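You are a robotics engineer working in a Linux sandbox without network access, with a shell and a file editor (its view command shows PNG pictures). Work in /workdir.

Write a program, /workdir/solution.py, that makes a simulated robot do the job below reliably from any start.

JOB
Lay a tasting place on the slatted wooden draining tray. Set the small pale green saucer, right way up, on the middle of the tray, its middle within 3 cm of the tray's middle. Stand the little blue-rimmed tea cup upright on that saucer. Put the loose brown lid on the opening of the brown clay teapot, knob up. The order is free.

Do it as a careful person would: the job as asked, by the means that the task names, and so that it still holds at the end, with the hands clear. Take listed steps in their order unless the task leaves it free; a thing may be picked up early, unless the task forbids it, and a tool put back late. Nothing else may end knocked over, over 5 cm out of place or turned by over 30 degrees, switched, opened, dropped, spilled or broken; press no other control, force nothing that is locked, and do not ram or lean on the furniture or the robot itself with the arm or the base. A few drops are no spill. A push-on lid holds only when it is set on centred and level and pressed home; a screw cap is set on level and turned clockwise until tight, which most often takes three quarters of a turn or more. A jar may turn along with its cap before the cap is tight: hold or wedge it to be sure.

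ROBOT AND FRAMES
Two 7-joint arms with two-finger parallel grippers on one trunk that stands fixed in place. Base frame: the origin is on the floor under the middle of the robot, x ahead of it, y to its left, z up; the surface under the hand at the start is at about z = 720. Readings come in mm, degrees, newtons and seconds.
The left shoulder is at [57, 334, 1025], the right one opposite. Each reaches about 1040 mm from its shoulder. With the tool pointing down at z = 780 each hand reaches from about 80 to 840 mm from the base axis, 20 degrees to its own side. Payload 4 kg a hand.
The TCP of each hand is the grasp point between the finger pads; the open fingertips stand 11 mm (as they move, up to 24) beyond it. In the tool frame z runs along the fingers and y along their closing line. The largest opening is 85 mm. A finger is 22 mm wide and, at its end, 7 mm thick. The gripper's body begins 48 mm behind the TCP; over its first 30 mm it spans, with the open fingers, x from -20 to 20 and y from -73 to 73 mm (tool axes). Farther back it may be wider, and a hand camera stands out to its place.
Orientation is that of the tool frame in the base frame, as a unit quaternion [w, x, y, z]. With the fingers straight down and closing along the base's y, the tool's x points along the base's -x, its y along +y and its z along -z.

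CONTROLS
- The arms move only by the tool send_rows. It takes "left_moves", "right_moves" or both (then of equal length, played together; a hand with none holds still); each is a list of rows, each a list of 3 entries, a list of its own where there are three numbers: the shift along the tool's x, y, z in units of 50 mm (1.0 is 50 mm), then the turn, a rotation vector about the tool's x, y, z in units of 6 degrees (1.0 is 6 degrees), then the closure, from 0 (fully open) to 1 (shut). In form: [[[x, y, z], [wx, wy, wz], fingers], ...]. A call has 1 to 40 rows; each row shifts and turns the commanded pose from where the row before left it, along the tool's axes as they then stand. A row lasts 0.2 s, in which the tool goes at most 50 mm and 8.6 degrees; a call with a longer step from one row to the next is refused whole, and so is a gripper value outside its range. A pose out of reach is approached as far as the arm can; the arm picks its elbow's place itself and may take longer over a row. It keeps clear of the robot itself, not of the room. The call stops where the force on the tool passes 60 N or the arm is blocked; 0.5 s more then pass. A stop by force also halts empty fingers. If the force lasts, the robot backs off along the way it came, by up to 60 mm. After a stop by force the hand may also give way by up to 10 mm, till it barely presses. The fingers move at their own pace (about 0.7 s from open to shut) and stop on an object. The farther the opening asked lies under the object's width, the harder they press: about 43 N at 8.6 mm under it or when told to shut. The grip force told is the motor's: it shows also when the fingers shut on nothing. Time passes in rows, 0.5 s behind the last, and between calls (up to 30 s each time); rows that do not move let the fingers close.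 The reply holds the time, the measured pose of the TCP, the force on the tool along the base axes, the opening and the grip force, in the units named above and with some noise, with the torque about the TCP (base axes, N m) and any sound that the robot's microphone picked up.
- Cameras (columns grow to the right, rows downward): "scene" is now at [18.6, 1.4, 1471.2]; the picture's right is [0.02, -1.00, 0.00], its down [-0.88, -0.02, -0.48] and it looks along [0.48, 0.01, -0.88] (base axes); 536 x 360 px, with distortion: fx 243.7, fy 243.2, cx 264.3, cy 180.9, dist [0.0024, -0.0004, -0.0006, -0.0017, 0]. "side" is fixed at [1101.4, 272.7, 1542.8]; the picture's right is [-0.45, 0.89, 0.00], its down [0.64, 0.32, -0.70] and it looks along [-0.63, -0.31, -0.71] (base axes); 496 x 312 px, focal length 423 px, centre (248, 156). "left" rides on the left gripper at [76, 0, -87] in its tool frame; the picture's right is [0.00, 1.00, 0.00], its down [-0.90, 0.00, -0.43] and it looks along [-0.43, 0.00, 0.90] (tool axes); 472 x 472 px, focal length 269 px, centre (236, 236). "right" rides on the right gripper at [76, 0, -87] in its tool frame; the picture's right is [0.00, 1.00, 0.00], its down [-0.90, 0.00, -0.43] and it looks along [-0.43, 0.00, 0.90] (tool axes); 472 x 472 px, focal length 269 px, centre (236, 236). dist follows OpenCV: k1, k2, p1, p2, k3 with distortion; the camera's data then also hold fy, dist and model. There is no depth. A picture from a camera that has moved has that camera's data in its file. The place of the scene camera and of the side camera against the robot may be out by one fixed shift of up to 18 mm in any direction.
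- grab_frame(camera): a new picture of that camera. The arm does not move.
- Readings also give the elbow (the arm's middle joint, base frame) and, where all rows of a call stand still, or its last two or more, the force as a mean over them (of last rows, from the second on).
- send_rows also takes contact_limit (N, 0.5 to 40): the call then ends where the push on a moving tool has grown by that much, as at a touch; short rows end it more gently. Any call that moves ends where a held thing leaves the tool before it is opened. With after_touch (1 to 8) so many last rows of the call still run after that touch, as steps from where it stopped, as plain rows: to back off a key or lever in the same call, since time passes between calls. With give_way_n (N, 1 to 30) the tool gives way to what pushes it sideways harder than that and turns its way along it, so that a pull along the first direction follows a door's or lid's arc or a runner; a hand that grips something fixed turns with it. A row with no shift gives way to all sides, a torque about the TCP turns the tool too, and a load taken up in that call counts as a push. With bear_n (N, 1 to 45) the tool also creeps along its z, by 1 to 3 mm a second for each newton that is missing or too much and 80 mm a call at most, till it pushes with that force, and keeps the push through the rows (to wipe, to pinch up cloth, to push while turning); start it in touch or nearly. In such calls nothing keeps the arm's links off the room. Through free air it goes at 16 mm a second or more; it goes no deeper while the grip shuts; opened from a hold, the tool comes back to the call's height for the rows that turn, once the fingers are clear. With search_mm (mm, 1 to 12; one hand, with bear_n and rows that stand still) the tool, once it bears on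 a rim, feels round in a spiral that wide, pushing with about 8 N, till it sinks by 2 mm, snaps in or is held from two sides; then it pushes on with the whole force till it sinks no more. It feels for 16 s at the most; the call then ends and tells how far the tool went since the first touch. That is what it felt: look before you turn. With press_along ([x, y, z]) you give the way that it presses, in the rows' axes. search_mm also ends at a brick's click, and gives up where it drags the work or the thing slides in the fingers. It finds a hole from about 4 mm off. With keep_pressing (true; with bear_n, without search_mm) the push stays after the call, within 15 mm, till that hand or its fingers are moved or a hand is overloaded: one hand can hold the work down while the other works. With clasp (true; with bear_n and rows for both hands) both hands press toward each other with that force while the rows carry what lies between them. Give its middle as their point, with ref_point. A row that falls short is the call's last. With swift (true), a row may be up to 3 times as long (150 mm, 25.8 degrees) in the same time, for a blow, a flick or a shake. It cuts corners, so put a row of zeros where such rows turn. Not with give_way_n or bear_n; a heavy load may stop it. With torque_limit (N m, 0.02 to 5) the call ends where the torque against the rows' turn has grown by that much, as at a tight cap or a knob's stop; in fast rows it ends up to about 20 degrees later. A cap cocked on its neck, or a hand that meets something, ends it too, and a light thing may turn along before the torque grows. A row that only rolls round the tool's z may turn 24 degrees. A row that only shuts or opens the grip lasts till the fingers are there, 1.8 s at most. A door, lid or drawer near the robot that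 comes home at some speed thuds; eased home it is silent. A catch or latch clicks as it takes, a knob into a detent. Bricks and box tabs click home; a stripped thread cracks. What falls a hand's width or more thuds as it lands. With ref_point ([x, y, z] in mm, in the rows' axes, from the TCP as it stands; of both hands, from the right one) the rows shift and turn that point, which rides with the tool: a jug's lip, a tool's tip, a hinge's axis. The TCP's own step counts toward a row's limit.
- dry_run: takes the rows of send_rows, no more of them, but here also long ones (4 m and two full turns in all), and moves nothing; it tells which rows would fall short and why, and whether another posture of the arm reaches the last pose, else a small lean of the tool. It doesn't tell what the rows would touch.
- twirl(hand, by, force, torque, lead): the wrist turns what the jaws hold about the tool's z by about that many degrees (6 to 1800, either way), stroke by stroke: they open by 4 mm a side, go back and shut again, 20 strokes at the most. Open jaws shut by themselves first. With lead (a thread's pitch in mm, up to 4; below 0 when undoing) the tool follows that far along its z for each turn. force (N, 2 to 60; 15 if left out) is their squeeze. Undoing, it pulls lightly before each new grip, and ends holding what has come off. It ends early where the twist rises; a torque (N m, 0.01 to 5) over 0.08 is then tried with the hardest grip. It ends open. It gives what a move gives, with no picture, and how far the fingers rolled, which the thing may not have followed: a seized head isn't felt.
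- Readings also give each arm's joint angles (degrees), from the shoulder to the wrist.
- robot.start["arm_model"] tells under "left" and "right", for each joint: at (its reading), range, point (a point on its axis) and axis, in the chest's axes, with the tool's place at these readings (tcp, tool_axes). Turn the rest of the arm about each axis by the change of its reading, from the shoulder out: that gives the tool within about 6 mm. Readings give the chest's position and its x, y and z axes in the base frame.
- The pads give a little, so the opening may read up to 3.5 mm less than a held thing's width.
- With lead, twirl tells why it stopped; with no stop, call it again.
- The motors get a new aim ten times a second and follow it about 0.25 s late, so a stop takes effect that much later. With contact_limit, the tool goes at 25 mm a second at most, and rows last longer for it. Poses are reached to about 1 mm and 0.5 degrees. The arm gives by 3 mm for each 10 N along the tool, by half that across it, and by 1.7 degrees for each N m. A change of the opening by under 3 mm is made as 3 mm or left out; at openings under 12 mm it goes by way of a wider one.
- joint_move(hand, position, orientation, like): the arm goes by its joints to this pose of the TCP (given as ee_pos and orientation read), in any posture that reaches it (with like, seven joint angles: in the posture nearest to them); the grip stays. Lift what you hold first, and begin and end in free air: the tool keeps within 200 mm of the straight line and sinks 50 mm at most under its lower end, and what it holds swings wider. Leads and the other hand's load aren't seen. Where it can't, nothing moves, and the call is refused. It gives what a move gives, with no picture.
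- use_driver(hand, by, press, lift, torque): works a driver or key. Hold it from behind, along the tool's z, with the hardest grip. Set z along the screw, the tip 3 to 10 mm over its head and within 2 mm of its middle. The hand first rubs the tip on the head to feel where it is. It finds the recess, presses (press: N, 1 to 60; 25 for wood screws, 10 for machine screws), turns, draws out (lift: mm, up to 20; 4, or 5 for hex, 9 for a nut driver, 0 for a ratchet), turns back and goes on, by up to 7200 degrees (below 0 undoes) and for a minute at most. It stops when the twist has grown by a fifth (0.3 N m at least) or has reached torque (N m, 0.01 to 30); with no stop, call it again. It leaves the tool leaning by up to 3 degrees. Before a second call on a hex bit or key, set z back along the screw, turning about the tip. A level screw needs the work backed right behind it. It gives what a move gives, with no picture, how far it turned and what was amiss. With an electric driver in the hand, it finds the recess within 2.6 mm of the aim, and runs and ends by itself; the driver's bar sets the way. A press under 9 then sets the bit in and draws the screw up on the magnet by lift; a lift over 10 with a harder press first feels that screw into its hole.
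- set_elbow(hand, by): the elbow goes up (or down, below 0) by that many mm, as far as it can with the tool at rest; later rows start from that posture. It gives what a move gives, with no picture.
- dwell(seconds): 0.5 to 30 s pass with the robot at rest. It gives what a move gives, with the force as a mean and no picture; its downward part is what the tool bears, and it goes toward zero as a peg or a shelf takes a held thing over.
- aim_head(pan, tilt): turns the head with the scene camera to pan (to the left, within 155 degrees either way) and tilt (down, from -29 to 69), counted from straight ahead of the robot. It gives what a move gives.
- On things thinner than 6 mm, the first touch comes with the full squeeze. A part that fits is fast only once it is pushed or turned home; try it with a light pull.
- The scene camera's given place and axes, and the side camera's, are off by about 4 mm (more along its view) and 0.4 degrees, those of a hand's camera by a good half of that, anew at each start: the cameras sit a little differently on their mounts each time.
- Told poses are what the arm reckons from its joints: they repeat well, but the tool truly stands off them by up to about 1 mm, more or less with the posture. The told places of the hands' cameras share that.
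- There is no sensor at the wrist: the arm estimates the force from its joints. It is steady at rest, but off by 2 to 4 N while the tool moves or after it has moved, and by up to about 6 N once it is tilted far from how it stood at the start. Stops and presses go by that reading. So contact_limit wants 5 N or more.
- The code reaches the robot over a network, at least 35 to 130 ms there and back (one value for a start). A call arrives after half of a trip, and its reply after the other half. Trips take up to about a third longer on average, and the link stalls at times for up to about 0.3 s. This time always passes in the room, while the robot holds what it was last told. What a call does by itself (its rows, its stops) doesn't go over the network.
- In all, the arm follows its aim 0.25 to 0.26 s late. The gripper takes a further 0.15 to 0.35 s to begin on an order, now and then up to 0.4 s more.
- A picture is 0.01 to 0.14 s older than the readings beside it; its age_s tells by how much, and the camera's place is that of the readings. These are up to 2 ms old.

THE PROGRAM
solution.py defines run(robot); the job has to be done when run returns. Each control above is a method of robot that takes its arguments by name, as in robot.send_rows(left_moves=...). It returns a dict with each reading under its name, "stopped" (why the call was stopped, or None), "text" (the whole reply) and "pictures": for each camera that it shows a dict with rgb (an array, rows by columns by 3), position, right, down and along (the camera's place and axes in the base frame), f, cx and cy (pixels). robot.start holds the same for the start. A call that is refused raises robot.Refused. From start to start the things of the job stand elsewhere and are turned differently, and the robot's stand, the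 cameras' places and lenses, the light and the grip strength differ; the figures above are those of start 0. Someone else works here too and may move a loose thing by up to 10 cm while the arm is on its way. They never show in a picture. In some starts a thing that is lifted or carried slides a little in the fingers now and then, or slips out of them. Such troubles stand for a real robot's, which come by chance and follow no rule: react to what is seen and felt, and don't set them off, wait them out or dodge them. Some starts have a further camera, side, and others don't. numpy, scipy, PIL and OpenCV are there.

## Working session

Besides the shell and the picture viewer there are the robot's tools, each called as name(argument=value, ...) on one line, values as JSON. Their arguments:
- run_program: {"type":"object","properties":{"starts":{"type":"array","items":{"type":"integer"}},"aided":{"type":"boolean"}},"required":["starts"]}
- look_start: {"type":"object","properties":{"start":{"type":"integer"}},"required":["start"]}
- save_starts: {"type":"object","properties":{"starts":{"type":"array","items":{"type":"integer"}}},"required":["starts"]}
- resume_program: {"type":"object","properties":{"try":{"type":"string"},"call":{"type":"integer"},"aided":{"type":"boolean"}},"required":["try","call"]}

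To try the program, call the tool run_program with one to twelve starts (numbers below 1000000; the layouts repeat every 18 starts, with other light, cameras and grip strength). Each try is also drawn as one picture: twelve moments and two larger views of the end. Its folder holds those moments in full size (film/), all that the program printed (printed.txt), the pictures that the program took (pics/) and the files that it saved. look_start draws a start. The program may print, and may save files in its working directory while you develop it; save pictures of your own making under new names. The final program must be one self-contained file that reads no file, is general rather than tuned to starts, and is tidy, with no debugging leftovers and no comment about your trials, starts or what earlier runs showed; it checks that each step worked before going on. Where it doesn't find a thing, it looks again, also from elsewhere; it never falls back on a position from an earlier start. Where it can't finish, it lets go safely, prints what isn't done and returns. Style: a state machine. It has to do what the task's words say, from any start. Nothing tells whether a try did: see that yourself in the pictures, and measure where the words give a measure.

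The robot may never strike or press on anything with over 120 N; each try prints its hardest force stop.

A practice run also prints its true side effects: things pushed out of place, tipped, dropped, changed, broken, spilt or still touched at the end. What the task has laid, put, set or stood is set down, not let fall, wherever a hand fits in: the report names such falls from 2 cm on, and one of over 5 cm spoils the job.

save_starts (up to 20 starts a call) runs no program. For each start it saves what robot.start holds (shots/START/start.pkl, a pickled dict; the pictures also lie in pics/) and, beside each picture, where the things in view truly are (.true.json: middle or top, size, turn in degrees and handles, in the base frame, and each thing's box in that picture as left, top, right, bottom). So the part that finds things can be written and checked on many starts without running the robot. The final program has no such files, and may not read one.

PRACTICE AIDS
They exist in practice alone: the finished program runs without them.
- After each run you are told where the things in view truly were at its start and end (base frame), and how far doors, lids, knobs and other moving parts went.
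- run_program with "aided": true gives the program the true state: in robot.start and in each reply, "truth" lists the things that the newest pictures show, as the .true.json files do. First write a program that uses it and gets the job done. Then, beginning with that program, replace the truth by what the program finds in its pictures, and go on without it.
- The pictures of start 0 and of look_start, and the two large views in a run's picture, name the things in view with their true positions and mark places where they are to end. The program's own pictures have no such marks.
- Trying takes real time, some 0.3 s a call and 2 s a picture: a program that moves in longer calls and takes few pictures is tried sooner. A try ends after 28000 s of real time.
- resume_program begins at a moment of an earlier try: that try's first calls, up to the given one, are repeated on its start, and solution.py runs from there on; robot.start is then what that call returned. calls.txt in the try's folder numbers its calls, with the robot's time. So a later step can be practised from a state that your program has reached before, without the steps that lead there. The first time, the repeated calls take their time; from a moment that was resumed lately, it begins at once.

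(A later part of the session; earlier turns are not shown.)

```bash
cd /workdir && ls -la . dev runs && wc -l dev/*.py && cat dev/p1_see.py
```

```text
.:
total 80
drwxr-xr-x  7 agent agent  4096 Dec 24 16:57 .
drwxr-xr-x 22 root  root   4096 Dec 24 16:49 ..
drwxr-xr-x  2 agent agent  4096 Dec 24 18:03 dev
drwxr-xr-x  2 agent agent  4096 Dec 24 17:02 pics
drwxr-xr-x 26 agent agent  4096 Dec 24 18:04 runs
drwxr-xr-x 40 agent agent  4096 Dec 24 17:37 shots
-rw-r--r--  1 agent agent 49061 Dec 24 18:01 solution.py
drwxr-xr-x  3 agent agent  4096 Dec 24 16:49 start0
-rw-r--r--  1 agent agent   663 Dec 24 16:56 tools_list.py

dev:
total 160
drwxr-xr-x 2 agent agent  4096 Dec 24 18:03 .
drwxr-xr-x 7 agent agent  4096 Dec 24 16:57 ..
-rw-r--r-- 1 agent agent 13069 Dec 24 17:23 aided.py
-rw-r--r-- 1 agent agent  1148 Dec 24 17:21 ana.py
-rwxr-xr-x 1 agent agent   250 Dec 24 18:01 build.sh
-rw-r--r-- 1 agent agent  1510 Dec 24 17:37 col.py
-rw-r--r-- 1 agent agent  1478 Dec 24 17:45 col2.py
-rw-r--r-- 1 agent agent  1128 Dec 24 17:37 data.py
-rw-r--r-- 1 agent agent   991 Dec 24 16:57 e1.py
-rw-r--r-- 1 agent agent   851 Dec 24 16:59 e2.py
-rw-r--r-- 1 agent agent  1253 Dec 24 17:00 e3.py
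-rw-r--r-- 1 agent agent   939 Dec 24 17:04 e4.py
-rw-r--r-- 1 agent agent  1746 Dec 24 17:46 ev.py
-rw-r--r-- 1 agent agent   807 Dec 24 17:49 ev2.py
-rw-r--r-- 1 agent agent  2441 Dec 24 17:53 ev3.py
-rw-r--r-- 1 agent agent   567 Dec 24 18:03 ev4.py
-rw-r--r-- 1 agent agent   699 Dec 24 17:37 feat.py
-rw-r--r-- 1 agent agent  2813 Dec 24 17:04 lib0.py
-rw-r--r-- 1 agent agent  1161 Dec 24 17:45 mask.py
-rw-r--r-- 1 agent agent   574 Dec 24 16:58 mont.py
-rw-r--r-- 1 agent agent 14695 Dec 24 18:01 p1_see.py
-rw-r--r-- 1 agent agent 31096 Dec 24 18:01 p2_act.py
-rw-r--r-- 1 agent agent  3270 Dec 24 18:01 p3_dev.py
-rw-r--r-- 1 agent agent  1098 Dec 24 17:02 rect.py
-rw-r--r-- 1 agent agent  6388 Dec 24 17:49 see.py
-rw-r--r-- 1 agent agent   515 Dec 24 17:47 show.py

runs:
total 104
drwxr-xr-x 26 agent agent 4096 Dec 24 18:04 .
drwxr-xr-x  7 agent agent 4096 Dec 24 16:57 ..
drwxr-xr-x  4 agent agent 4096 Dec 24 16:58 002_start0
drwxr-xr-x  4 agent agent 4096 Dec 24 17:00 003_start0
drwxr-xr-x  4 agent agent 4096 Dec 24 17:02 004_start0
drwxr-xr-x  4 agent agent 4096 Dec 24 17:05 005_start0
drwxr-xr-x  4 agent agent 4096 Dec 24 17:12 006_start0
drwxr-xr-x  4 agent agent 4096 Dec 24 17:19 007_start1
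drwxr-xr-x  4 agent agent 4096 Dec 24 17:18 007_start10
drwxr-xr-x  4 agent agent 4096 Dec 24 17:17 007_start11
drwxr-xr-x  4 agent agent 4096 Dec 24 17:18 007_start12
drwxr-xr-x  4 agent agent 4096 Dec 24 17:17 007_start2
drwxr-xr-x  4 agent agent 4096 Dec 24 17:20 007_start3
drwxr-xr-x  4 agent agent 4096 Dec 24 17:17 007_start4
drwxr-xr-x  4 agent agent 4096 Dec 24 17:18 007_start5
drwxr-xr-x  4 agent agent 4096 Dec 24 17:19 007_start6
drwxr-xr-x  4 agent agent 4096 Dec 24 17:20 007_start7
drwxr-xr-x  4 agent agent 4096 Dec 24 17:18 007_start8
drwxr-xr-x  4 agent agent 4096 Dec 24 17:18 007_start9
drwxr-xr-x  4 agent agent 4096 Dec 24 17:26 008_start10
drwxr-xr-x  4 agent agent 4096 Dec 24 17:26 008_start3
drwxr-xr-x  4 agent agent 4096 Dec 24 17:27 008_start8
drwxr-xr-x  4 agent agent 4096 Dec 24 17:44 010_start1
drwxr-xr-x  4 agent agent 4096 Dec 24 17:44 010_start5
drwxr-xr-x  4 agent agent 4096 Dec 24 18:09 011_start1
drwxr-xr-x  4 agent agent 4096 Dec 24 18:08 011_start3
  224 dev/aided.py
   17 dev/ana.py
   22 dev/col.py
   25 dev/col2.py
   22 dev/data.py
   22 dev/e1.py
   21 dev/e2.py
   28 dev/e3.py
   22 dev/e4.py
   32 dev/ev.py
   13 dev/ev2.py
   40 dev/ev3.py
   10 dev/ev4.py
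   10 dev/feat.py
   59 dev/lib0.py
   17 dev/mask.py
   13 dev/mont.py
  322 dev/p1_see.py
  706 dev/p2_act.py
   57 dev/p3_dev.py
   18 dev/rect.py
  108 dev/see.py
   12 dev/show.py
 1820 total
"""Lays a tasting place: the lid on the teapot, the saucer on the tray, the cup on the saucer.

Lengths are in mm and angles in degrees. A thing's place is the point under its middle on which it
stands, in the base frame. A pose is a pair: the position of the TCP and the rotation of the tool.
"""
from collections import Counter, namedtuple
from enum import Enum, auto

import cv2
import numpy as np
from scipy.ndimage import gaussian_filter, minimum_filter1d
from scipy.spatial.transform import Rotation

TABLE = 720.0
TRAY_TOP = TABLE + 35.0
TRAY_HALF = np.array([140.0, 220.0])
WORKSPACE = np.array([[230.0, -700.0], [1000.0, 700.0]])

# radius, height: the level circle by which a thing is seen. spread, top: the room that it takes up.
# steps: the ways in which (red, yellow, light) can change outward across that circle.
Shape = namedtuple("Shape", "radius height spread top steps")
SHAPES = {
    "lid": Shape(35.2, 7.5, 35.0, 40.0, [(-5, -9, 0), (-5, 0, 2.5), (-6, -4, -2)]),
    "pot": Shape(30.2, 76.0, 100.0, 80.0, [(0, 0, 1)]),
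    "saucer": Shape(50.6, 11.0, 50.0, 12.0, [(3, 0, -1)]),
    "cup": Shape(30.5, 42.0, 33.0, 43.0, [(-1, -1, -1)]),
}

LYING_TILT, LYING_MOUTH = 60.0, 34.5

UP = np.array([0.0, 0.0, 1.0])
TOOL_DOWN = np.diag([-1.0, 1.0, -1.0])
CAMERA = np.array([76.0, 0.0, -87.0])
CAMERA_SLANT = 25.0


# ---------------------------------------------------------------- geometry

def bearing(angle):
    """The level unit vector, or vectors, at this heading."""
    angle = np.radians(angle)
    return np.stack([np.cos(angle), np.sin(angle), 0 * angle], axis=-1)


def axes_of(heading):
    """The unit vectors ahead, to the left and up, as rows."""
    return np.array([bearing(heading), bearing(heading + 90), UP])


def heading_of(vector):
    return float(np.degrees(np.arctan2(vector[1], vector[0])))


def at(point, z):
    return np.array([point[0], point[1], z], float)


def apart(a, b):
    """The distance between two points, as seen from above."""
    return float(np.hypot(a[0] - b[0], a[1] - b[1]))


def ramp(value, zero, one):
    return np.clip((value - zero) / (one - zero), 0, 1)


def attitude(yaw, heading=0.0, tilt=0.0):
    """The tool pointing down and turned by yaw, its fingers then swung by tilt toward heading."""
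    swing = Rotation.from_rotvec(np.cross(bearing(heading), UP) * np.radians(tilt))
    return (swing * Rotation.from_euler("z", yaw, degrees=True)).as_matrix() @ TOOL_DOWN


def leaning(heading, tilt):
    """The fingers swung toward heading, closing across it, with the camera on that side."""
    return attitude(heading + 180, heading, tilt)


def tip_length(opening):
    """How far the fingertips stand beyond the TCP."""
    return np.sqrt(57.5 ** 2 - (opening / 2 - 5.5) ** 2) - 33.0


class Tray(namedtuple("Tray", "middle yaw")):
    def outside(self, point):
        """How far a point lies outside the tray's outline; below zero within it."""
        beyond = np.abs(axes_of(self.yaw)[:2] @ (point - self.middle)) - TRAY_HALF
        return float(np.linalg.norm(np.maximum(beyond, 0)) + min(beyond.max(), 0))


# ---------------------------------------------------------------- seeing

Colours = namedtuple("Colours", "red yellow light free")
Sighting = namedtuple("Sighting", "score place")
TABLE_COLOUR = np.array([0.31, 0.01], np.float32)


class View:
    """A hand camera's picture, as logarithmic colour ratios that shade and glare hardly change."""

    def __init__(self, picture, pose, opening, cast):
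        self.eye = np.array(picture["position"], float)
        self.axes = np.array([picture[key] for key in ("right", "down", "along")], float)
        self.focal = picture["f"]
        self.centre = np.array([picture["cx"], picture["cy"]])
        log = np.log(cv2.GaussianBlur(picture["rgb"].astype(np.float32), (0, 0), 0.8) + 6)
        red = log[..., 0] - log[..., 1]
        yellow = log[..., 1] - log[..., 2] - 0.6 * red
        self.layers = np.dstack([red, yellow, log[..., 1], self.past_fingers(red.shape, pose, opening)])
        self.cast = self.colour_cast() if cast is None else cast
        self.layers[..., :2] -= self.cast

    def past_fingers(self, size, pose, opening):
        """The mask of what the gripper doesn't hide."""
        half, tip = opening / 2, tip_length(opening)
        pad = [(half - 1, tip), (half + 8, tip), (half + 14, tip - 38), (half - 1, tip - 38)]
        links = [(half - 1, tip - 38), (half + 24, tip - 36), (85, -55), (0, -55)]
        free = np.ones(size, np.float32)
        for part in (pad, links):
            for side in (-1, 1):
                corners = np.array([[x, side * y, z] for x in (-12.5, 12.5) for y, z in part])
                outline = self.pixels(corners @ pose[1].T + pose[0]).astype(np.int32)
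                cv2.fillConvexPoly(free, cv2.convexHull(outline), 0.0)
        return free

    def colour_cast(self):
        red, yellow, _, free = np.moveaxis(self.layers, -1, 0)
        table = (free > 0) & (red > 0.12) & (np.abs(yellow) < 0.12)
        if table.mean() < 0.1:
            return np.zeros(2, np.float32)
        return np.median(self.layers[table][:, :2], axis=0) - TABLE_COLOUR

    def pixels(self, points):
        local = (points - self.eye) @ self.axes.T
        pixels = self.focal * local[..., :2] / np.maximum(local[..., 2:], 1e-3) + self.centre
        return pixels.clip(-4000, 4000).astype(np.float32)

    def sample(self, points):
        """The colours at a grid of points in the room."""
        values = cv2.remap(self.layers, self.pixels(points), None, cv2.INTER_LINEAR)
        red, yellow, light, free = np.ascontiguousarray(np.moveaxis(values, -1, 0))
        return Colours(red, yellow, light, free > 0.99)


class Plan:
    """A view laid flat on a level plane, for trying an outline at every cell of a region at once."""

    def __init__(self, view, z, region, margin, cell):
        self.z, self.cell, self.corner = z, cell, region[0]
        self.pad = int(margin / cell) + 1
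        self.size = np.ceil((region[1] - region[0]) / cell).astype(int)
        xs, ys = (low + cell * np.arange(-self.pad, n + self.pad) for low, n in zip(self.corner, self.size))
        self.colours = view.sample(np.stack(np.broadcast_arrays(xs[:, None], ys[None], z), axis=-1))

    def shifted(self, layer, offset):
        i, j = self.pad + np.rint(offset[:2] / self.cell).astype(int)
        return layer[i:i + self.size[0], j:j + self.size[1]]

    def outline_score(self, points, normals, gap, evidence, least):
        """The mean evidence along what shows of an outline, of which the share least has to show."""
        total, count = np.zeros(self.size, np.float32), np.zeros(self.size, np.float32)
        for point, normal in zip(points, normals):
            def beside(layer, outward):
                return self.shifted(layer, point + outward * normal)
            shows = beside(self.colours.free, -gap) & beside(self.colours.free, gap)
            total += shows * evidence(beside)
            count += shows
        return total / np.maximum(count, least * len(points)) * (0.8 + 0.2 * count / len(points))

    def peaks(self, score, count, spacing):
        score = cv2.GaussianBlur(score, (0, 0), 0.6)
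        for _ in range(count):
            i, j = np.unravel_index(score.argmax(), score.shape)
            yield float(score[i, j]), at(self.corner + self.cell * np.array([i, j]), self.z)
            cv2.circle(score, (int(j), int(i)), int(spacing / self.cell), 0.0, -1)


def clay(c):
    return ramp(c.yellow, 0.07, 0.15) * ramp(c.red, 0.26, 0.33) * ramp(c.light, 5.3, 5.0)


def wood(c):
    return ramp(c.yellow, 0.10, 0.18) * ramp(c.red, 0.37, 0.30) * ramp(c.red, -0.05, 0.03) * ramp(c.light, 3.9, 4.3)


def pale_green(c):
    green = ramp(c.red, 0.06, -0.02) * ramp(c.yellow, 0.02, 0.10) * ramp(c.light, 4.1, 4.5)
    overexposed = ramp(c.red, 0.14, 0.08) * ramp(c.light, 5.45, 5.54)
    return np.maximum(green, 0.8 * overexposed)


def white(c):
    return ramp(c.red, 0.20, 0.13) * ramp(c.yellow, -0.10, -0.03) * ramp(c.light, 3.9, 4.3)


def rim_evidence(kind, c):
    """What speaks for a thing's circle at a point, judged by the colours to either side of it."""
    if kind == "lid":
        like = clay(c)
        return lambda beside: ((0.7 * beside(like, -4) + 0.3 * beside(like, -14)) * (1 - beside(like, 4))
                               * ramp(beside(c.light, -14) - beside(c.light, -4), -0.7, -0.4))
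    if kind == "pot":
        like = clay(c)
        return lambda beside: (ramp(beside(c.light, 4) - beside(c.light, -4), 0.15, 0.5)
                               * np.maximum(beside(like, 5), beside(like, 12)))
    if kind == "saucer":
        like = pale_green(c)
        leafy = (c.free & (c.light < 4.2) & (c.red + c.yellow > -0.1)).astype(np.float32)
        plain = ramp(cv2.blur(leafy, (33, 33)), 0.12, 0.04)
        return lambda beside: beside(like, -4) * (1 - beside(like, 5)) * beside(plain, -SHAPES[kind].radius)
    like, warmth = white(c), c.red + c.yellow
    ring = cv2.erode(warmth, np.ones((3, 3)))
    return lambda beside: (beside(like, -7) * ramp(beside(warmth, -7) - beside(ring, 1), 0.03, 0.15)
                           * ramp(beside(warmth, 8) - beside(ring, 1), 0.0, 0.1))


def trace(view, kind, middle):
    """Fits a thing's level circle to the edge near middle.

    Gives the circle's middle, at the distance that its size tells, and the share of it that fits.
    """
    rays = bearing(np.arange(0, 360, 2.0))
    steps = np.transpose(SHAPES[kind].steps)
    middle, radius = np.array(middle, float), SHAPES[kind].radius
    pixel = np.linalg.norm(middle - view.eye) / view.focal
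    for reach in (7.0, max(3.5, 2.5 * pixel), 2.5 * pixel):
        radii = radius + np.arange(-reach - pixel, reach + pixel, pixel / 4)
        colours = view.sample(middle + rays[:, None] * radii[:, None])
        smooth = gaussian_filter(np.dstack(colours[:3]), (1.2, 1.5, 0), mode=("wrap", "nearest", "nearest"))
        edge = (np.gradient(smooth, axis=1) @ steps).max(axis=2).clip(1e-6)
        peak = edge.argmax(axis=1)
        shows = minimum_filter1d(colours.free.all(axis=1), 5, mode="wrap")
        rows = np.nonzero(shows & (peak > 2) & (peak < len(radii) - 3))[0]
        if len(rows) < 30:
            return middle, 0.0
        before, top, after = (edge[rows, peak[rows] + k] for k in (-1, 0, 1))
        found = radii[peak[rows]] + pixel / 8 * (before - after) / (before - 2 * top + after - 1e-9)
        design = np.column_stack([rays[rows, :2], np.ones(len(rows))])
        fit = np.array([0, 0, radius])
        for scale in (reach, reach / 2, pixel, pixel / 2, pixel / 2):
            weight = np.minimum(top, np.median(top)) / (1 + ((found - design @ fit) / scale) ** 2)
            fit = np.linalg.lstsq(design * weight[:, None], found * weight, rcond=None)[0]
        middle[:2] += fit[:2]
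        radius = fit[2]
    fitting = np.abs(found - design @ fit) < max(0.8 * pixel, 0.6)
    return view.eye + (middle - view.eye) * SHAPES[kind].radius / radius, fitting.sum() / len(rays)


def around(point, span):
    return np.array([point[:2] - span, point[:2] + span])


def see_round(view, kind, floor, region=WORKSPACE):
    """All that passes for a round thing standing at about that height, the likeliest first."""
    shape = SHAPES[kind]
    plan = Plan(view, floor + shape.height, region, shape.radius + 16, 2.0)
    rays = bearing(np.arange(0, 360, 11.25))
    score = plan.outline_score(shape.radius * rays, rays, 4, rim_evidence(kind, plan.colours), 0.5)
    sightings = []
    for likeness, guess in plan.peaks(score, 3, shape.radius):
        if likeness > 0.3:
            middle, share = trace(view, kind, guess)
            misfit = abs(middle[2] - guess[2]) / (view.eye[2] - guess[2])
            merit = likeness * ramp(share, 0.1, 0.6) * ramp(misfit, 0.2, 0.1)
            sightings.append(Sighting(float(merit), middle - shape.height * UP))
    return sorted(sightings, key=lambda s: -s.score)


def see_tray(view):
    """The best fit of the tray's outline, and how well it fits."""
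    plan = Plan(view, TRAY_TOP, WORKSPACE, 300, 5.0)
    like = cv2.GaussianBlur(cv2.morphologyEx(wood(plan.colours), cv2.MORPH_CLOSE, np.ones((3, 3))), (0, 0), 1.0)
    best = (0.0, None)
    for yaw in range(-90, 90, 3):
        points, normals = [], []
        for side in range(4):
            normal, along = bearing(yaw + 90 * side), bearing(yaw + 90 * side + 90)
            for share in np.linspace(-0.9, 0.9, 8):
                points.append(TRAY_HALF[side % 2] * normal + share * TRAY_HALF[1 - side % 2] * along)
                normals.append(normal)
        score = plan.outline_score(points, normals, 8, lambda beside: beside(like, -8) * (1 - beside(like, 8)), 0.6)
        merit, middle = next(plan.peaks(score, 1, 0))
        if merit > best[0]:
            best = (merit, Tray(middle, yaw))
    return best


def see_lying_cup(view, floor, region=WORKSPACE):
    """A cup on its side, by its blue wall and white mouth: the mouth's middle and the heading it faces."""
    plan = Plan(view, floor + LYING_MOUTH, region, 60, 1.5)
    c = plan.colours
    blue = ramp(c.red + c.yellow, -0.15, -0.3) * ramp(c.light, 3.0, 3.4) * c.free
    mass, wall = next(plan.peaks(plan.shifted(cv2.GaussianBlur(blue, (0, 0), 6), UP), 1, 0))
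    if mass < 0.35:
        return None
    _, labels = cv2.connectedComponents((white(c) * c.free > 0.5).astype(np.uint8), connectivity=4)
    cells = np.moveaxis(np.indices(labels.shape), 0, -1)
    points = plan.corner + plan.cell * (cells - plan.pad)
    near = labels[(np.linalg.norm(points - wall[:2], axis=-1) < 30) & (labels > 0)]
    if not near.size:
        return None
    mouth = points[labels == np.bincount(near).argmax()]
    middle = mouth.mean(axis=0)
    variances, axes = np.linalg.eigh(np.cov(mouth.T))
    if not 20 < 2 * np.sqrt(variances[1]) < 42:
        return None
    short = axes[:, 0] * np.sign(axes[:, 0] @ (middle - wall[:2]))
    return at(middle, plan.z), heading_of(short)


def mouth_is_covered(view, pot):
    """Whether the pot's opening shows clay all over, with no dark gap."""
    rays = bearing(np.arange(0, 360, 5.0))
    c = view.sample(pot + SHAPES["pot"].height * UP + rays[:, None] * np.arange(4.0, 46.0)[:, None])
    shoulder = np.median(c.light[:, -10:])
    return c.free.mean() > 0.8 and clay(c)[c.free].mean() > 0.5 and (c.light[c.free] < shoulder - 0.7).mean() < 0.01


def bare_share(view, points):
    """How much of a patch shows the table itself, and not the floor beyond its edge."""
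    c = view.sample(points[None])
    table = (c.yellow < 0.1) & ((c.red > 0.15) | (c.light > 4.8))
    return float((table | ~c.free).mean())
```

```bash
cd /workdir && cat dev/p2_act.py
```

```text
# ---------------------------------------------------------------- moving

OPEN = 85.0
FREE_AIR = TABLE + 165.0
EASY_POSTURE = [-22.0, 2.0, 5.0, 107.0, -8.0, 57.0, 31.0]


class Setback(Exception):
    """A step did not work out."""


class Hand:
    """One arm with its gripper and camera."""

    def __init__(self, robot, readings, name):
        self.robot, self.readings, self.name = robot, readings, name
        self.side = 1 if name == "left" else -1
        self.shoulder = np.array([57.0, 334.0 * self.side, 1025.0])
        self.rest = (np.array([420.0, 470.0 * self.side, 1040.0]), leaning(0, 15))
        self.opening = OPEN
        self.cast = None

    @property
    def pos(self):
        return np.array(self.readings[self.name + "_ee_pos"], float)

    @property
    def rot(self):
        w, x, y, z = self.readings[self.name + "_orientation"]
        return Rotation.from_quat([x, y, z, w]).as_matrix()

    @property
    def width(self):
        return self.readings[self.name + "_width"]

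    def is_at(self, pose):
        turn = Rotation.from_matrix(self.rot.T @ pose[1]).magnitude()
        return np.linalg.norm(self.pos - pose[0]) < 5 and turn < np.radians(3)

    def swing_and_yaw(self, rot):
        """Splits a rotation into a swing and a yaw, the yaw unwound as this wrist can turn."""
        axis = np.cross(-UP, rot[:, 2])
        sine = np.linalg.norm(axis)
        swing = axis * (np.arctan2(sine, -rot[2, 2]) / sine if sine > 1e-9 else 1.0)
        yaw = heading_of((Rotation.from_rotvec(-swing).as_matrix() @ rot @ TOOL_DOWN)[:, 0])
        middle = 150 * self.side
        return swing, (yaw - middle + 180) % 360 - 180 + middle

    def waypoints(self, poses, step, turn):
        points = []
        for (start, rot0), (end, rot1) in zip([(self.pos, self.rot), *poses], poses):
            (swing0, yaw0), (swing1, yaw1) = self.swing_and_yaw(rot0), self.swing_and_yaw(rot1)
            angle = np.hypot(np.degrees(np.linalg.norm(swing1 - swing0)), yaw1 - yaw0)
            count = int(np.ceil(max(np.linalg.norm(end - start) / step, angle / turn, 1)))
            for share in np.arange(1, count + 1) / count:
                swing = Rotation.from_rotvec(swing0 + share * (swing1 - swing0)).as_matrix()
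                points.append((start + share * (end - start), swing @ attitude(yaw0 + share * (yaw1 - yaw0))))
        return points

    def moves(self, points):
        """The rows that lead through these poses, as an argument for send_rows or dry_run."""
        rows = []
        for (start, rot0), (end, rot1) in zip([(self.pos, self.rot), *points], points):
            shift = rot0.T @ (end - start) / 50
            turn = np.degrees(Rotation.from_matrix(rot0.T @ rot1).as_rotvec()) / 6
            rows.append([shift.tolist(), turn.tolist(), 1 - self.opening / OPEN])
        return {self.name + "_moves": rows}

    def go(self, *poses, step=40.0, turn=7.0, **limits):
        """Moves through the poses, and tells whether the hand got to the last."""
        points = self.waypoints(poses, step, turn)
        for first in range(0, len(points), 40):
            part = points[first:first + 40]
            self.readings.update(self.robot.send_rows(**self.moves(part), **limits))
            if self.readings["stopped"] or not self.is_at(part[-1]):
                return False
        return True

    def move(self, *poses, **options):
        if not self.go(*poses, **options):
            raise Setback(self.readings["stopped"] or f"the {self.name} hand cannot reach that far")

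    def touch(self, pose):
        """Feels its way toward a pose, and tells whether it met something on the way."""
        if self.go(pose, step=2.0, contact_limit=6):
            return False
        if "force" not in (self.readings["stopped"] or ""):
            raise Setback(self.readings["stopped"] or f"the {self.name} hand cannot reach that far")
        return True

    def grip(self, opening):
        self.opening = opening
        self.readings.update(self.robot.send_rows(**self.moves([(self.pos, self.rot)] * 2)))

    def raised(self, z):
        return at(self.pos, max(self.pos[2], z)), self.rot

    def unwind(self):
        """Goes to the resting pose by the joints, so that the arm is in an easy posture again."""
        self.go(self.raised(FREE_AIR + 60), step=25)
        x, y, z, w = Rotation.from_matrix(self.rest[1]).as_quat().tolist()
        self.readings.update(self.robot.joint_move(
            hand=self.name, position=self.rest[0].tolist(), orientation=[w, x, y, z], like=EASY_POSTURE))

    def fly(self, pose):
        """Takes the empty hand to a pose by way of free air."""
        over = (at(pose[0], max(pose[0][2], FREE_AIR)), pose[1])
        if not self.go(self.raised(FREE_AIR), over, pose):
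            self.unwind()
            self.move(over, pose)

    def park(self):
        if not self.is_at(self.rest):
            self.fly(self.rest)

    def strain(self, pose):
        """Zero where the wrist is at an easy distance from the shoulder, about one at the limits."""
        reach = np.linalg.norm(pose[0] - 309.5 * pose[1][:, 2] - self.shoulder)
        return max(0, 400 - reach) / 110 + max(0, reach - 660) / 55

    def can_reach(self, *poses):
        try:
            return "fall short" not in self.robot.dry_run(**self.moves(self.waypoints(poses, 150, 30)[:40]))["text"]
        except self.robot.Refused:
            return False

    def view(self):
        picture = self.robot.grab_frame(camera=self.name)["pictures"][self.name]
        view = View(picture, (self.pos, self.rot), min(self.width, OPEN), self.cast)
        self.cast = view.cast
        return view


SCOOP_TILT, SCOOP_OPENING, SCOOP_RADIUS = 50.0, 20.0, 40.0
LID_SEAT, CUP_SEAT = 69.0, 4.5


class Grasp(namedtuple("Grasp", "hand roll tilt tcp")):
    """A way to hold a thing. tcp leads from the thing's place to the TCP: ahead, left and up."""

    def pose(self, place, heading, back=0.0, up=0.0):
        tcp = place + (self.tcp + [-back, 0, up]) @ axes_of(heading)
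        return tcp, attitude(heading + self.roll, heading, self.tilt)

    def heading(self, rot):
        return self.hand.swing_and_yaw(rot)[1] - self.roll

    def held_place(self):
        """Where the held thing is, with the hand as it now stands."""
        return self.hand.pos - self.tcp @ axes_of(self.heading(self.hand.rot))

    def holding(self, place):
        """The same grasp, for a thing that is at this place with the hand as it now stands."""
        return self._replace(tcp=axes_of(self.heading(self.hand.rot)) @ (self.hand.pos - place))


def lid_grasps(hand):
    """By the knob, with the fingertips just clear of the dome. Each grasp comes with its cost."""
    for tilt in (0, 12, 24):
        past_knob = (9 - 11 * np.sin(np.radians(tilt))) / np.cos(np.radians(tilt))
        yield tilt / 30, Grasp(hand, 180, tilt, 35 * UP - (tip_length(18) - past_knob) * leaning(0, tilt)[:, 2])


def saucer_grasps(hand):
    """By the rim, as the saucer is wider than the gripper opens: one finger over it and one under it."""
    for roll in (-90, 90):
        rot = attitude(roll, 0, SCOOP_TILT)
        lower_tip = np.array([0, -np.sign(rot[2, 1]) * (SCOOP_OPENING / 2 + 7), tip_length(SCOOP_OPENING)])
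        yield 0.1 * (roll * hand.side < 0), Grasp(hand, roll, SCOOP_TILT, -SCOOP_RADIUS * bearing(0) - rot @ lower_tip)


def cup_grasps(hand):
    """Across the rim."""
    for tilt in (25, 15, 35):
        yield abs(tilt - 25) / 50, Grasp(hand, 180, tilt, 40 * UP)


# opening: of the fingers as they come. widths: what they read when they hold the thing.
# sag: how far the held thing hangs down.
Handling = namedtuple("Handling", "grasps opening widths sag")
HANDLING = {
    "lid": Handling(lid_grasps, 45.0, (14, 25), 0.0),
    "saucer": Handling(saucer_grasps, SCOOP_OPENING, (2.5, 15), 45.0),
    "cup": Handling(cup_grasps, OPEN, (50, 72), 0.0),
}


def gripper_balls(opening):
    """Balls (x, y, z, radius) in the tool frame that cover the gripper and its camera."""
    finger = ((opening / 2 + 3, tip_length(opening) - 10, 12), (opening / 2 + 10, -20, 16), (50, -60, 25))
    fingers = [(0, side * y, z, radius) for side in (-1, 1) for y, z, radius in finger]
    return np.array([*fingers, (0, 0, -110, 50), (0, 0, -190, 55), (*CAMERA, 35)])


# ---------------------------------------------------------------- the job

class State(Enum):
    SURVEY = auto()
    DECIDE = auto()
    PICK_LID = auto()
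    SEAT_LID = auto()
    PICK_SAUCER = auto()
    LAY_SAUCER = auto()
    PICK_CUP = auto()
    RIGHT_CUP = auto()
    STAND_CUP = auto()
    RECOVER = auto()
    REVIEW = auto()
    FINISH = auto()
    END = auto()


Step = namedtuple("Step", "first_state aim")
STEPS = {
    "lid": Step(State.PICK_LID, "the lid on the teapot"),
    "saucer": Step(State.PICK_SAUCER, "the saucer on the middle of the tray"),
    "cup": Step(State.PICK_CUP, "the cup on the saucer"),
}
AFTER_SETBACK = {State.RECOVER: State.DECIDE, State.REVIEW: State.FINISH, State.FINISH: State.END}
MOST_TRIES = 8
SAUCER_SLACK, CUP_SLACK, LID_SLACK = 22.0, 9.0, 2.8
LOOK_BACK = 67.0

# Over where the camera stands to look over the table, in two rounds.
STATIONS = [[(600, -100), (400, -250), (400, 250)],
            [(620, 300), (460, 470), (360, 30), (460, -470), (660, -300)]]

Load = namedtuple("Load", "kind grasp origin heading goal_heading")


class Job:
    """The state machine: each state is a method that does its part and returns the next state."""

    def __init__(self, robot):
        self.robot = robot
        readings = dict(robot.start)
        self.left, self.right = Hand(robot, readings, "left"), Hand(robot, readings, "right")
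        self.hand = self.right
        self.tray = None
        self.where = {}
        self.cup_home = None
        self.cup_mouth = None
        self.load = None
        self.lid_as_gripped = None
        self.scoop_headings = []
        self.done = set()
        self.tries = Counter()

    def run(self):
        state = State.SURVEY
        while state is not State.END:
            try:
                state = getattr(self, state.name.lower())()
            except (Setback, self.robot.Refused) as setback:
                print(f"{state.name}: {setback}")
                state = AFTER_SETBACK.get(state, State.RECOVER)
        for kind, step in STEPS.items():
            if kind not in self.done:
                print(f"Not done: {step.aim}.")

    # ---- looking

    def use(self, hand):
        """Makes room for this hand to work."""
        (self.left if hand is self.right else self.right).park()
        self.hand = hand
        return hand

    def look_down(self, spot, z):
        """A view from height z, as straight above the spot as an arm reaches."""
        options = []
        for hand in (self.left, self.right):
            for heading in range(-60, 61, 30):
                for back in (0, 60, 120):
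                    rot = leaning(heading, CAMERA_SLANT)
                    pose = (at(spot, z) - back * bearing(heading) - rot @ CAMERA, rot)
                    cost = (hand.strain(pose) + abs(heading) / 60 + back / 60
                            - spot[1] * hand.side / 1000 - 0.3 * (hand is self.hand))
                    options.append((cost, hand, pose))
        _, hand, pose = min(options, key=lambda option: option[0])
        self.use(hand).opening = OPEN
        hand.fly(pose)
        return hand.view()

    def floor_at(self, point):
        return TRAY_TOP if self.tray and self.tray.outside(point) < 0 else TABLE

    def spot(self, kind, views, region=WORKSPACE, ruled_out=()):
        """Notes where a thing stands if one of the views shows it; what is in easy reach comes first."""
        ruled_out = [(other, 40) for other in ruled_out]
        if kind == "lid" and "pot" in self.where:
            ruled_out.append((self.where["pot"], 75))
        best, mouth = Sighting(0.0, None), None
        for view in views:
            for floor in (TABLE, TRAY_TOP):
                for score, place in see_round(view, kind, floor, region):
                    if (score > 0.4 and floor == self.floor_at(place)
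                            and all(apart(place, other) > radius for other, radius in ruled_out)):
                        sighting = Sighting(score * ramp(place[0], 1200, 650), at(place, floor))
                        best = max(best, sighting, key=lambda s: s.score)
                lying = kind == "cup" and see_lying_cup(view, floor, region)
                if lying and floor == self.floor_at(lying[0]):
                    mouth = lying
        if kind == "cup":
            self.cup_mouth = mouth if best.score < 0.45 else None
            if self.cup_mouth:
                best = Sighting(1.0, at(mouth[0], self.floor_at(mouth[0])))
        if best.score:
            self.where[kind] = best.place
        return best.score > 0

    def spot_tray(self, views):
        score, tray = max(map(see_tray, views), key=lambda fit: fit[0])
        self.tray = tray if score > 0.55 else None

    def search(self, kinds, ruled_out=()):
        """Looks over the table, from more and more stations, till the tray and these things have shown."""
        for stations in STATIONS:
            views = [self.look_down(station, TABLE + 430) for station in stations]
            if not self.tray:
                self.spot_tray(views)
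            kinds = [kind for kind in kinds if not self.spot(kind, views, ruled_out=ruled_out)]
            if self.tray and not kinds:
                return

    def locate(self, kind):
        """Finds a thing from above, where it was last seen or else by a search; gives that view."""
        ruled_out = []
        for _ in range(4):
            if kind not in self.where:
                self.search([kind], ruled_out)
            if kind not in self.where:
                break
            last = self.where.pop(kind)
            view = self.look_down(last, last[2] + 300)
            if not self.spot(kind, [view], around(last, 220)):
                ruled_out.append(last)
            elif apart(self.where[kind], last) < 40:
                return view
        raise Setback(f"the {kind} is not to be seen")

    def locate_tray(self):
        """Finds the tray with all of it in view; gives that view."""
        for _ in range(3):
            if not self.tray:
                self.search([])
            if not self.tray:
                break
            last = self.tray.middle
            view = self.look_down(last - [125, 0, 0], TRAY_TOP + 390)
            self.spot_tray([view])
            if self.tray and apart(self.tray.middle, last) < 40:
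                return view
        raise Setback("the tray is not to be seen")

    def measure(self, view, kind, expected, within):
        """The place of a thing that should show near the expected one."""
        for score, place in see_round(view, kind, expected[2], around(expected, within + 10)):
            if score > 0.2 and apart(place, expected) < within:
< truncated lines 362-390 >
...er has room at this pose, over one where it would touch something."""
        gaps = [np.inf]
        for *offset, radius in gripper_balls(opening):
            ball = pose[0] + pose[1] @ offset
            things = [(apart(ball, place) - SHAPES[kind].spread, place[2] + SHAPES[kind].top)
                      for kind, place in self.where.items() if kind not in ignored]
            if self.tray and self.floor_at(pose[0]) == TABLE:
                things.append((self.tray.outside(ball), TRAY_TOP))
            gaps += [np.hypot(max(aside, 0), max(ball[2] - top, 0)) - radius for aside, top in things]
        return max(0, 30 - min(gaps)) / 20

    def headings(self, kind, grasp, place, ignored):
        """The headings at which the hand might hold the thing at this place, each with its cost."""
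        hand = grasp.hand
        direct = heading_of(place - hand.shoulder)
        for turn in range(-120, 121, 15):
            low, high = grasp.pose(place, direct + turn), grasp.pose(place, direct + turn, 30, 70)
            cost = max(hand.strain(low), hand.strain(high)) + self.crowding(low, HANDLING[kind].opening, ignored)
            yield cost + abs(turn) / 150, direct + turn

    def choose_load(self, kind, goal, ignored=(), drawback=lambda heading: 0.0):
        """The easiest hand, grasp and headings with which the thing can be taken to its goal."""
        place, options = self.where[kind], []
        for hand in (self.left, self.right):
            for grasp_cost, grasp in HANDLING[kind].grasps(hand):
                goal_cost, goal_heading = min(self.headings(kind, grasp, goal, [kind, *ignored]))
                for cost, heading in self.headings(kind, grasp, place, [kind, *ignored]):
                    cost += grasp_cost + goal_cost + drawback(heading) + 0.1 * (hand is not self.hand)
                    options.append((cost, Load(kind, grasp, place, heading, goal_heading)))
        for _, load in sorted(options, key=lambda option: option[0])[:30]:
            pose = load.grasp.pose
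            if self.use(load.grasp.hand).can_reach(
                    pose(place, load.heading, 50, 130), pose(place, load.heading), pose(place, load.heading, 0, 100),
                    pose(goal, load.goal_heading, 50, 50), pose(goal, load.goal_heading, 0, 50),
                    pose(goal, load.goal_heading)):
                return load
        raise Setback(f"no hand can take the {kind} to its goal")

    # ---- handling

    def holds(self, kind):
        least, most = HANDLING[kind].widths
        return self.hand.opening == 0 and least < self.hand.width < most

    def check_hold(self, kind):
        if not self.holds(kind):
            raise Setback(f"the {kind} is not in the fingers")

    def take_from_above(self, load):
        """Looks from a step away, brings the fingers round the thing, looks again and grips it."""
        kind, grasp, heading, hand = load.kind, load.grasp, load.heading, self.hand
        hand.opening = OPEN
        hand.fly(grasp.pose(load.origin, heading, LOOK_BACK, 65))
        place = at(self.measure(hand.view(), kind, load.origin, 25), load.origin[2])
        hand.opening = HANDLING[kind].opening
        hand.move(grasp.pose(place, heading, up=55), step=15)
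        hand.move(grasp.pose(place, heading), step=5, contact_limit=10)
        seen = self.measure(hand.view(), kind, place, 7)
        hand.grip(0)
        self.check_hold(kind)
        self.load = load._replace(grasp=grasp.holding(place), origin=place)
        return seen

    def carry(self, end, heading):
        """Lifts the load and takes it to a place in the air, low over all that is in the way."""
        kind, grasp, hand = self.load.kind, self.load.grasp, self.hand
        start, last = grasp.held_place(), grasp.pose(end, heading)
        headings = [grasp.heading(hand.rot), grasp.heading(last[1])]
        poses = []
        for share in np.linspace(0, 1, 2 + int(apart(start, end) / 25)):
            point = start + share * (end - start)
            tops = [place[2] + SHAPES[other].top for other, place in self.where.items()
                    if other != kind and apart(point, place) < SHAPES[other].spread + 80]
            z = max([TRAY_TOP, *tops]) + 18 + HANDLING[kind].sag
            poses.append(grasp.pose(at(point, z), np.interp(share, [0, 1], headings)))
        try:
            hand.move(poses[0], step=10)
            hand.move(*poses[1:-1], last, step=30, turn=6)
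        finally:
            self.where[kind] = at(grasp.held_place(), self.floor_at(grasp.held_place()))
        self.check_hold(kind)

    def bring_near(self, goal, height):
        """Holds the load just short of the thing that it is to go on, and finds that thing past it."""
        heading = self.load.goal_heading
        for _ in range(3):
            last = self.where[goal]
            self.carry(last + height * UP - LOOK_BACK * bearing(heading), heading)
            view = self.hand.view()
            if not self.spot(goal, [view], around(last, 160)):
                break
            if apart(self.where[goal], last) < 8:
                return view
        raise Setback(f"the {goal} is not where it was")

    def lower(self, place, heading, hover):
        """Lowers the load till it touches, and tells how far above the place that was."""
        grasp, hand = self.load.grasp, self.hand
        hand.move(grasp.pose(place, heading, up=hover), step=10)
        touched = hand.touch(grasp.pose(place, heading, up=-10))
        self.check_hold(self.load.kind)
        if not touched:
            raise Setback(f"nothing is under the {self.load.kind}")
        return grasp.held_place()[2] - place[2]

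    def let_go(self):
        """Opens the fingers on a load that stands on something, and draws them clear."""
        (kind, grasp, *_), hand, self.load = self.load, self.hand, None
        self.where[kind] = place = grasp.held_place()
        heading = grasp.heading(hand.rot)
        hand.grip(HANDLING[kind].opening)
        if kind == "saucer":
            place = at(place, self.floor_at(place))
            hand.move(grasp.pose(place, heading, 5, 2), grasp.pose(place, heading, 35, 2), step=6)
        hand.move(hand.raised(hand.pos[2] + 60), step=15)

    def deepen_grip(self):
        """Stands the pinched saucer on its far rim, and slides the fingers farther down over it."""
        grasp, heading, hand = self.load.grasp, self.load.heading, self.hand
        far_rim = np.array([0, 18 * np.sign(hand.rot[2, 1]), 115.5])
        foot = at(hand.pos + hand.rot @ far_rim, grasp.held_place()[2])

        def standing(tilt, up, deeper=0.0):
            rot = attitude(heading + grasp.roll, heading, tilt)
            return foot + up * UP - rot @ (far_rim - [0, 0, deeper]), rot

        rising = [standing(50, -5), standing(40, -3), standing(30, -1), standing(15, 0), standing(0, 1)]
        if not hand.can_reach(*rising):
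            return
        hand.move(*rising, step=8, turn=3)
        self.check_hold("saucer")
        hand.touch(standing(0, -8))
        up = hand.pos[2] - standing(0, 0)[0][2]
        hand.grip(16)
        hand.go(standing(0, up, 18), step=4, contact_limit=10)
        hand.grip(0)
        self.check_hold("saucer")
        hand.move(standing(0, up + 10, 18), standing(25, up + 12, 18), standing(50, up + 15, 18), step=10, turn=5)

    # ---- the states

    def survey(self):
        for hand in (self.left, self.right):
            hand.unwind()
        self.search(["pot", "lid", "saucer", "cup"])
        self.cup_home = self.where.get("cup")
        return State.DECIDE

    def decide(self):
        for kind, step in STEPS.items():
            if kind in self.done or self.tries[kind] >= MOST_TRIES or (kind == "cup" and "saucer" not in self.done):
                continue
            self.tries[kind] += 1
            return step.first_state
        return State.REVIEW

    def pick_lid(self):
        if "pot" not in self.where or self.tries["lid"] > 1:
            self.locate("pot")
        self.locate("lid")
        seen = self.take_from_above(self.choose_load("lid", self.where["pot"] + LID_SEAT * UP, ["pot"]))
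        self.lid_as_gripped = self.load.grasp.holding(seen)
        return State.SEAT_LID

    def seat_lid(self):
        heading = self.load.goal_heading
        for nudges in ([0 * UP], [0 * UP, *2.6 * bearing(np.arange(0, 360, 60.0))]):
            view = self.bring_near("pot", LID_SEAT + 38)
            self.remeasure_lid(view)
            seat = self.where["pot"] + LID_SEAT * UP
            self.hand.move(self.load.grasp.pose(seat, heading, up=30), step=15)
            for nudge in nudges:
                gap = self.lower(seat + nudge, heading, 12)
                if gap < LID_SLACK:
                    self.let_go()
                    self.verify("lid")
                    return State.DECIDE
                self.hand.move(self.hand.raised(self.hand.pos[2] + 6))
        raise Setback("the lid does not sink into the opening")

    def remeasure_lid(self, view):
        """Takes in how the fingers have centred the lid, and how far it has slid down in them."""
        rise = SHAPES["lid"].height * UP
        middle, share = trace(view, "lid", self.lid_as_gripped.held_place() + rise)
        if share < 0.25:
            raise Setback("the lid hangs askew")
        seen = self.load.grasp.holding(middle - rise)
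        slide = seen.tcp[2] - self.lid_as_gripped.tcp[2]
        ahead, _, height = self.load.grasp.tcp
        self.load = self.load._replace(grasp=seen._replace(tcp=np.array([ahead, seen.tcp[1], height + slide])))
        self.lid_as_gripped = seen

    def pick_saucer(self):
        if self.verify("saucer"):
            return State.DECIDE
        view = self.locate("saucer")
        place = self.where["saucer"]

        def drawback(heading):
            track = place - np.arange(55.0, 85.0, 3.0)[:, None] * bearing(heading)
            off_table = 1 - bare_share(view, track) if place[2] == TABLE else 0
            return 2 * off_table + 0.3 * sum(bearing(heading) @ bearing(old) > 0.93 for old in self.scoop_headings)

        load = self.choose_load("saucer", self.tray.middle, drawback=drawback)
        self.scoop_headings.append(load.heading)
        hand = self.hand

        def pose(back, up):
            return load.grasp.pose(place, load.heading, back, up)

        hand.opening = SCOOP_OPENING
        hand.fly(pose(35, 70))
        hand.move(pose(25, 18), step=20)
        touched = hand.touch(pose(25, -7))
        level = hand.pos[2] - pose(0, 0)[0][2]
        if not touched or level > 3:
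            raise Setback("the fingertip does not meet the table beside the saucer")
        hand.move(pose(25, level + 1))
        self.measure(hand.view(), "saucer", place, 18)
        hand.go(pose(2, level + 1), step=3, contact_limit=15)
        hand.grip(0)
        self.check_hold("saucer")
        self.load = load
        self.deepen_grip()
        return State.LAY_SAUCER

    def lay_saucer(self):
        goal, heading = self.tray.middle, self.load.goal_heading
        self.carry(goal + 60 * UP, heading)
        self.hand.touch(self.load.grasp.pose(goal, heading, up=2))
        self.let_go()
        self.verify("saucer")
        return State.DECIDE

    def pick_cup(self):
        self.locate("cup")
        if self.cup_mouth:
            return State.RIGHT_CUP
        self.take_from_above(self.choose_load("cup", self.where["saucer"] + CUP_SEAT * UP, ["saucer"]))
        return State.STAND_CUP

    def right_cup(self):
        """Grips a cup that has fallen on its side across its rim, and turns it up about that grip."""
        mouth, heading = self.cup_mouth
        place, options = self.where["cup"], []
        for hand in (self.left, self.right):
            for roll, tilts in ((180, (45, 35)), (0, (25, 15))):
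                for tilt in tilts:
                    grasp = Grasp(hand, roll, tilt, 40 * UP)
                    lying = (mouth - 2 * bearing(heading), attitude(heading + roll, heading, tilt - LYING_TILT))
                    poses = [lying, grasp.pose(place, heading, up=18)]
                    cost = sum(hand.strain(pose) + self.crowding(pose, OPEN, ["cup", "saucer"]) for pose in poses)
                    options.append((cost + 0.1 * (hand is not self.hand), grasp, *poses))
        for _, grasp, lying, upright in sorted(options, key=lambda option: option[0]):
            hand, above = self.use(grasp.hand), (lying[0] + 55 * UP, lying[1])
            if hand.can_reach((at(mouth, FREE_AIR), lying[1]), lying, upright):
                break
        else:
            raise Setback("no hand can stand the cup up")
        hand.opening = OPEN
        hand.fly(above)
        hand.move(lying, step=5, contact_limit=10)
        hand.grip(0)
        self.check_hold("cup")
        self.load = Load("cup", grasp, place, heading, heading)
        hand.move((upright[0], lying[1]), upright, step=10, turn=5)
        self.lower(place, heading, 12)
        self.let_go()
        return State.PICK_CUP

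    def stand_cup(self):
        laid, heading = self.where["saucer"], self.load.goal_heading
        self.done.discard("saucer")
        view = self.bring_near("saucer", CUP_SEAT + 30)
        if apart(self.where["saucer"], laid) > 15:
            raise Setback("the saucer has been moved")
        self.done.add("saucer")
        held = self.load.grasp.held_place()
        self.load = self.load._replace(grasp=self.load.grasp.holding(at(self.measure(view, "cup", held, 12), held[2])))
        seat = self.where["saucer"] + CUP_SEAT * UP
        self.hand.move(self.load.grasp.pose(seat, heading, up=25), step=15)
        if self.lower(seat, heading, 12) > 9:
            raise Setback("the cup meets something above the saucer")
        self.let_go()
        self.verify("cup")
        return State.DECIDE

    def recover(self):
        """Puts back what the hand still holds, and takes the hand up out of the way."""
        hand, load = self.hand, self.load
        if load and self.holds(load.kind):
            try:
                self.carry(load.origin + (30 + HANDLING[load.kind].sag) * UP, load.heading)
            except Setback as setback:
                print(f"{State.RECOVER.name}: {setback}")
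        if load and self.holds(load.kind):
            place = load.grasp.held_place()
            hand.touch(load.grasp.pose(at(place, self.floor_at(place)), load.grasp.heading(hand.rot), up=-6))
            self.let_go()
        self.load = None
        if hand.opening == 0:
            hand.grip(min(OPEN, hand.width + 20))
        hand.go((hand.pos - 40 * hand.rot[:, 2], hand.rot), step=10)
        return State.DECIDE

    def review(self):
        lapsed = [kind for kind in STEPS if kind in self.done and not self.verify(kind)]
        return State.DECIDE if lapsed else State.FINISH

    def finish(self):
        for hand in (self.left, self.right):
            hand.park()
        return State.END


def run(robot):
    Job(robot).run()
```

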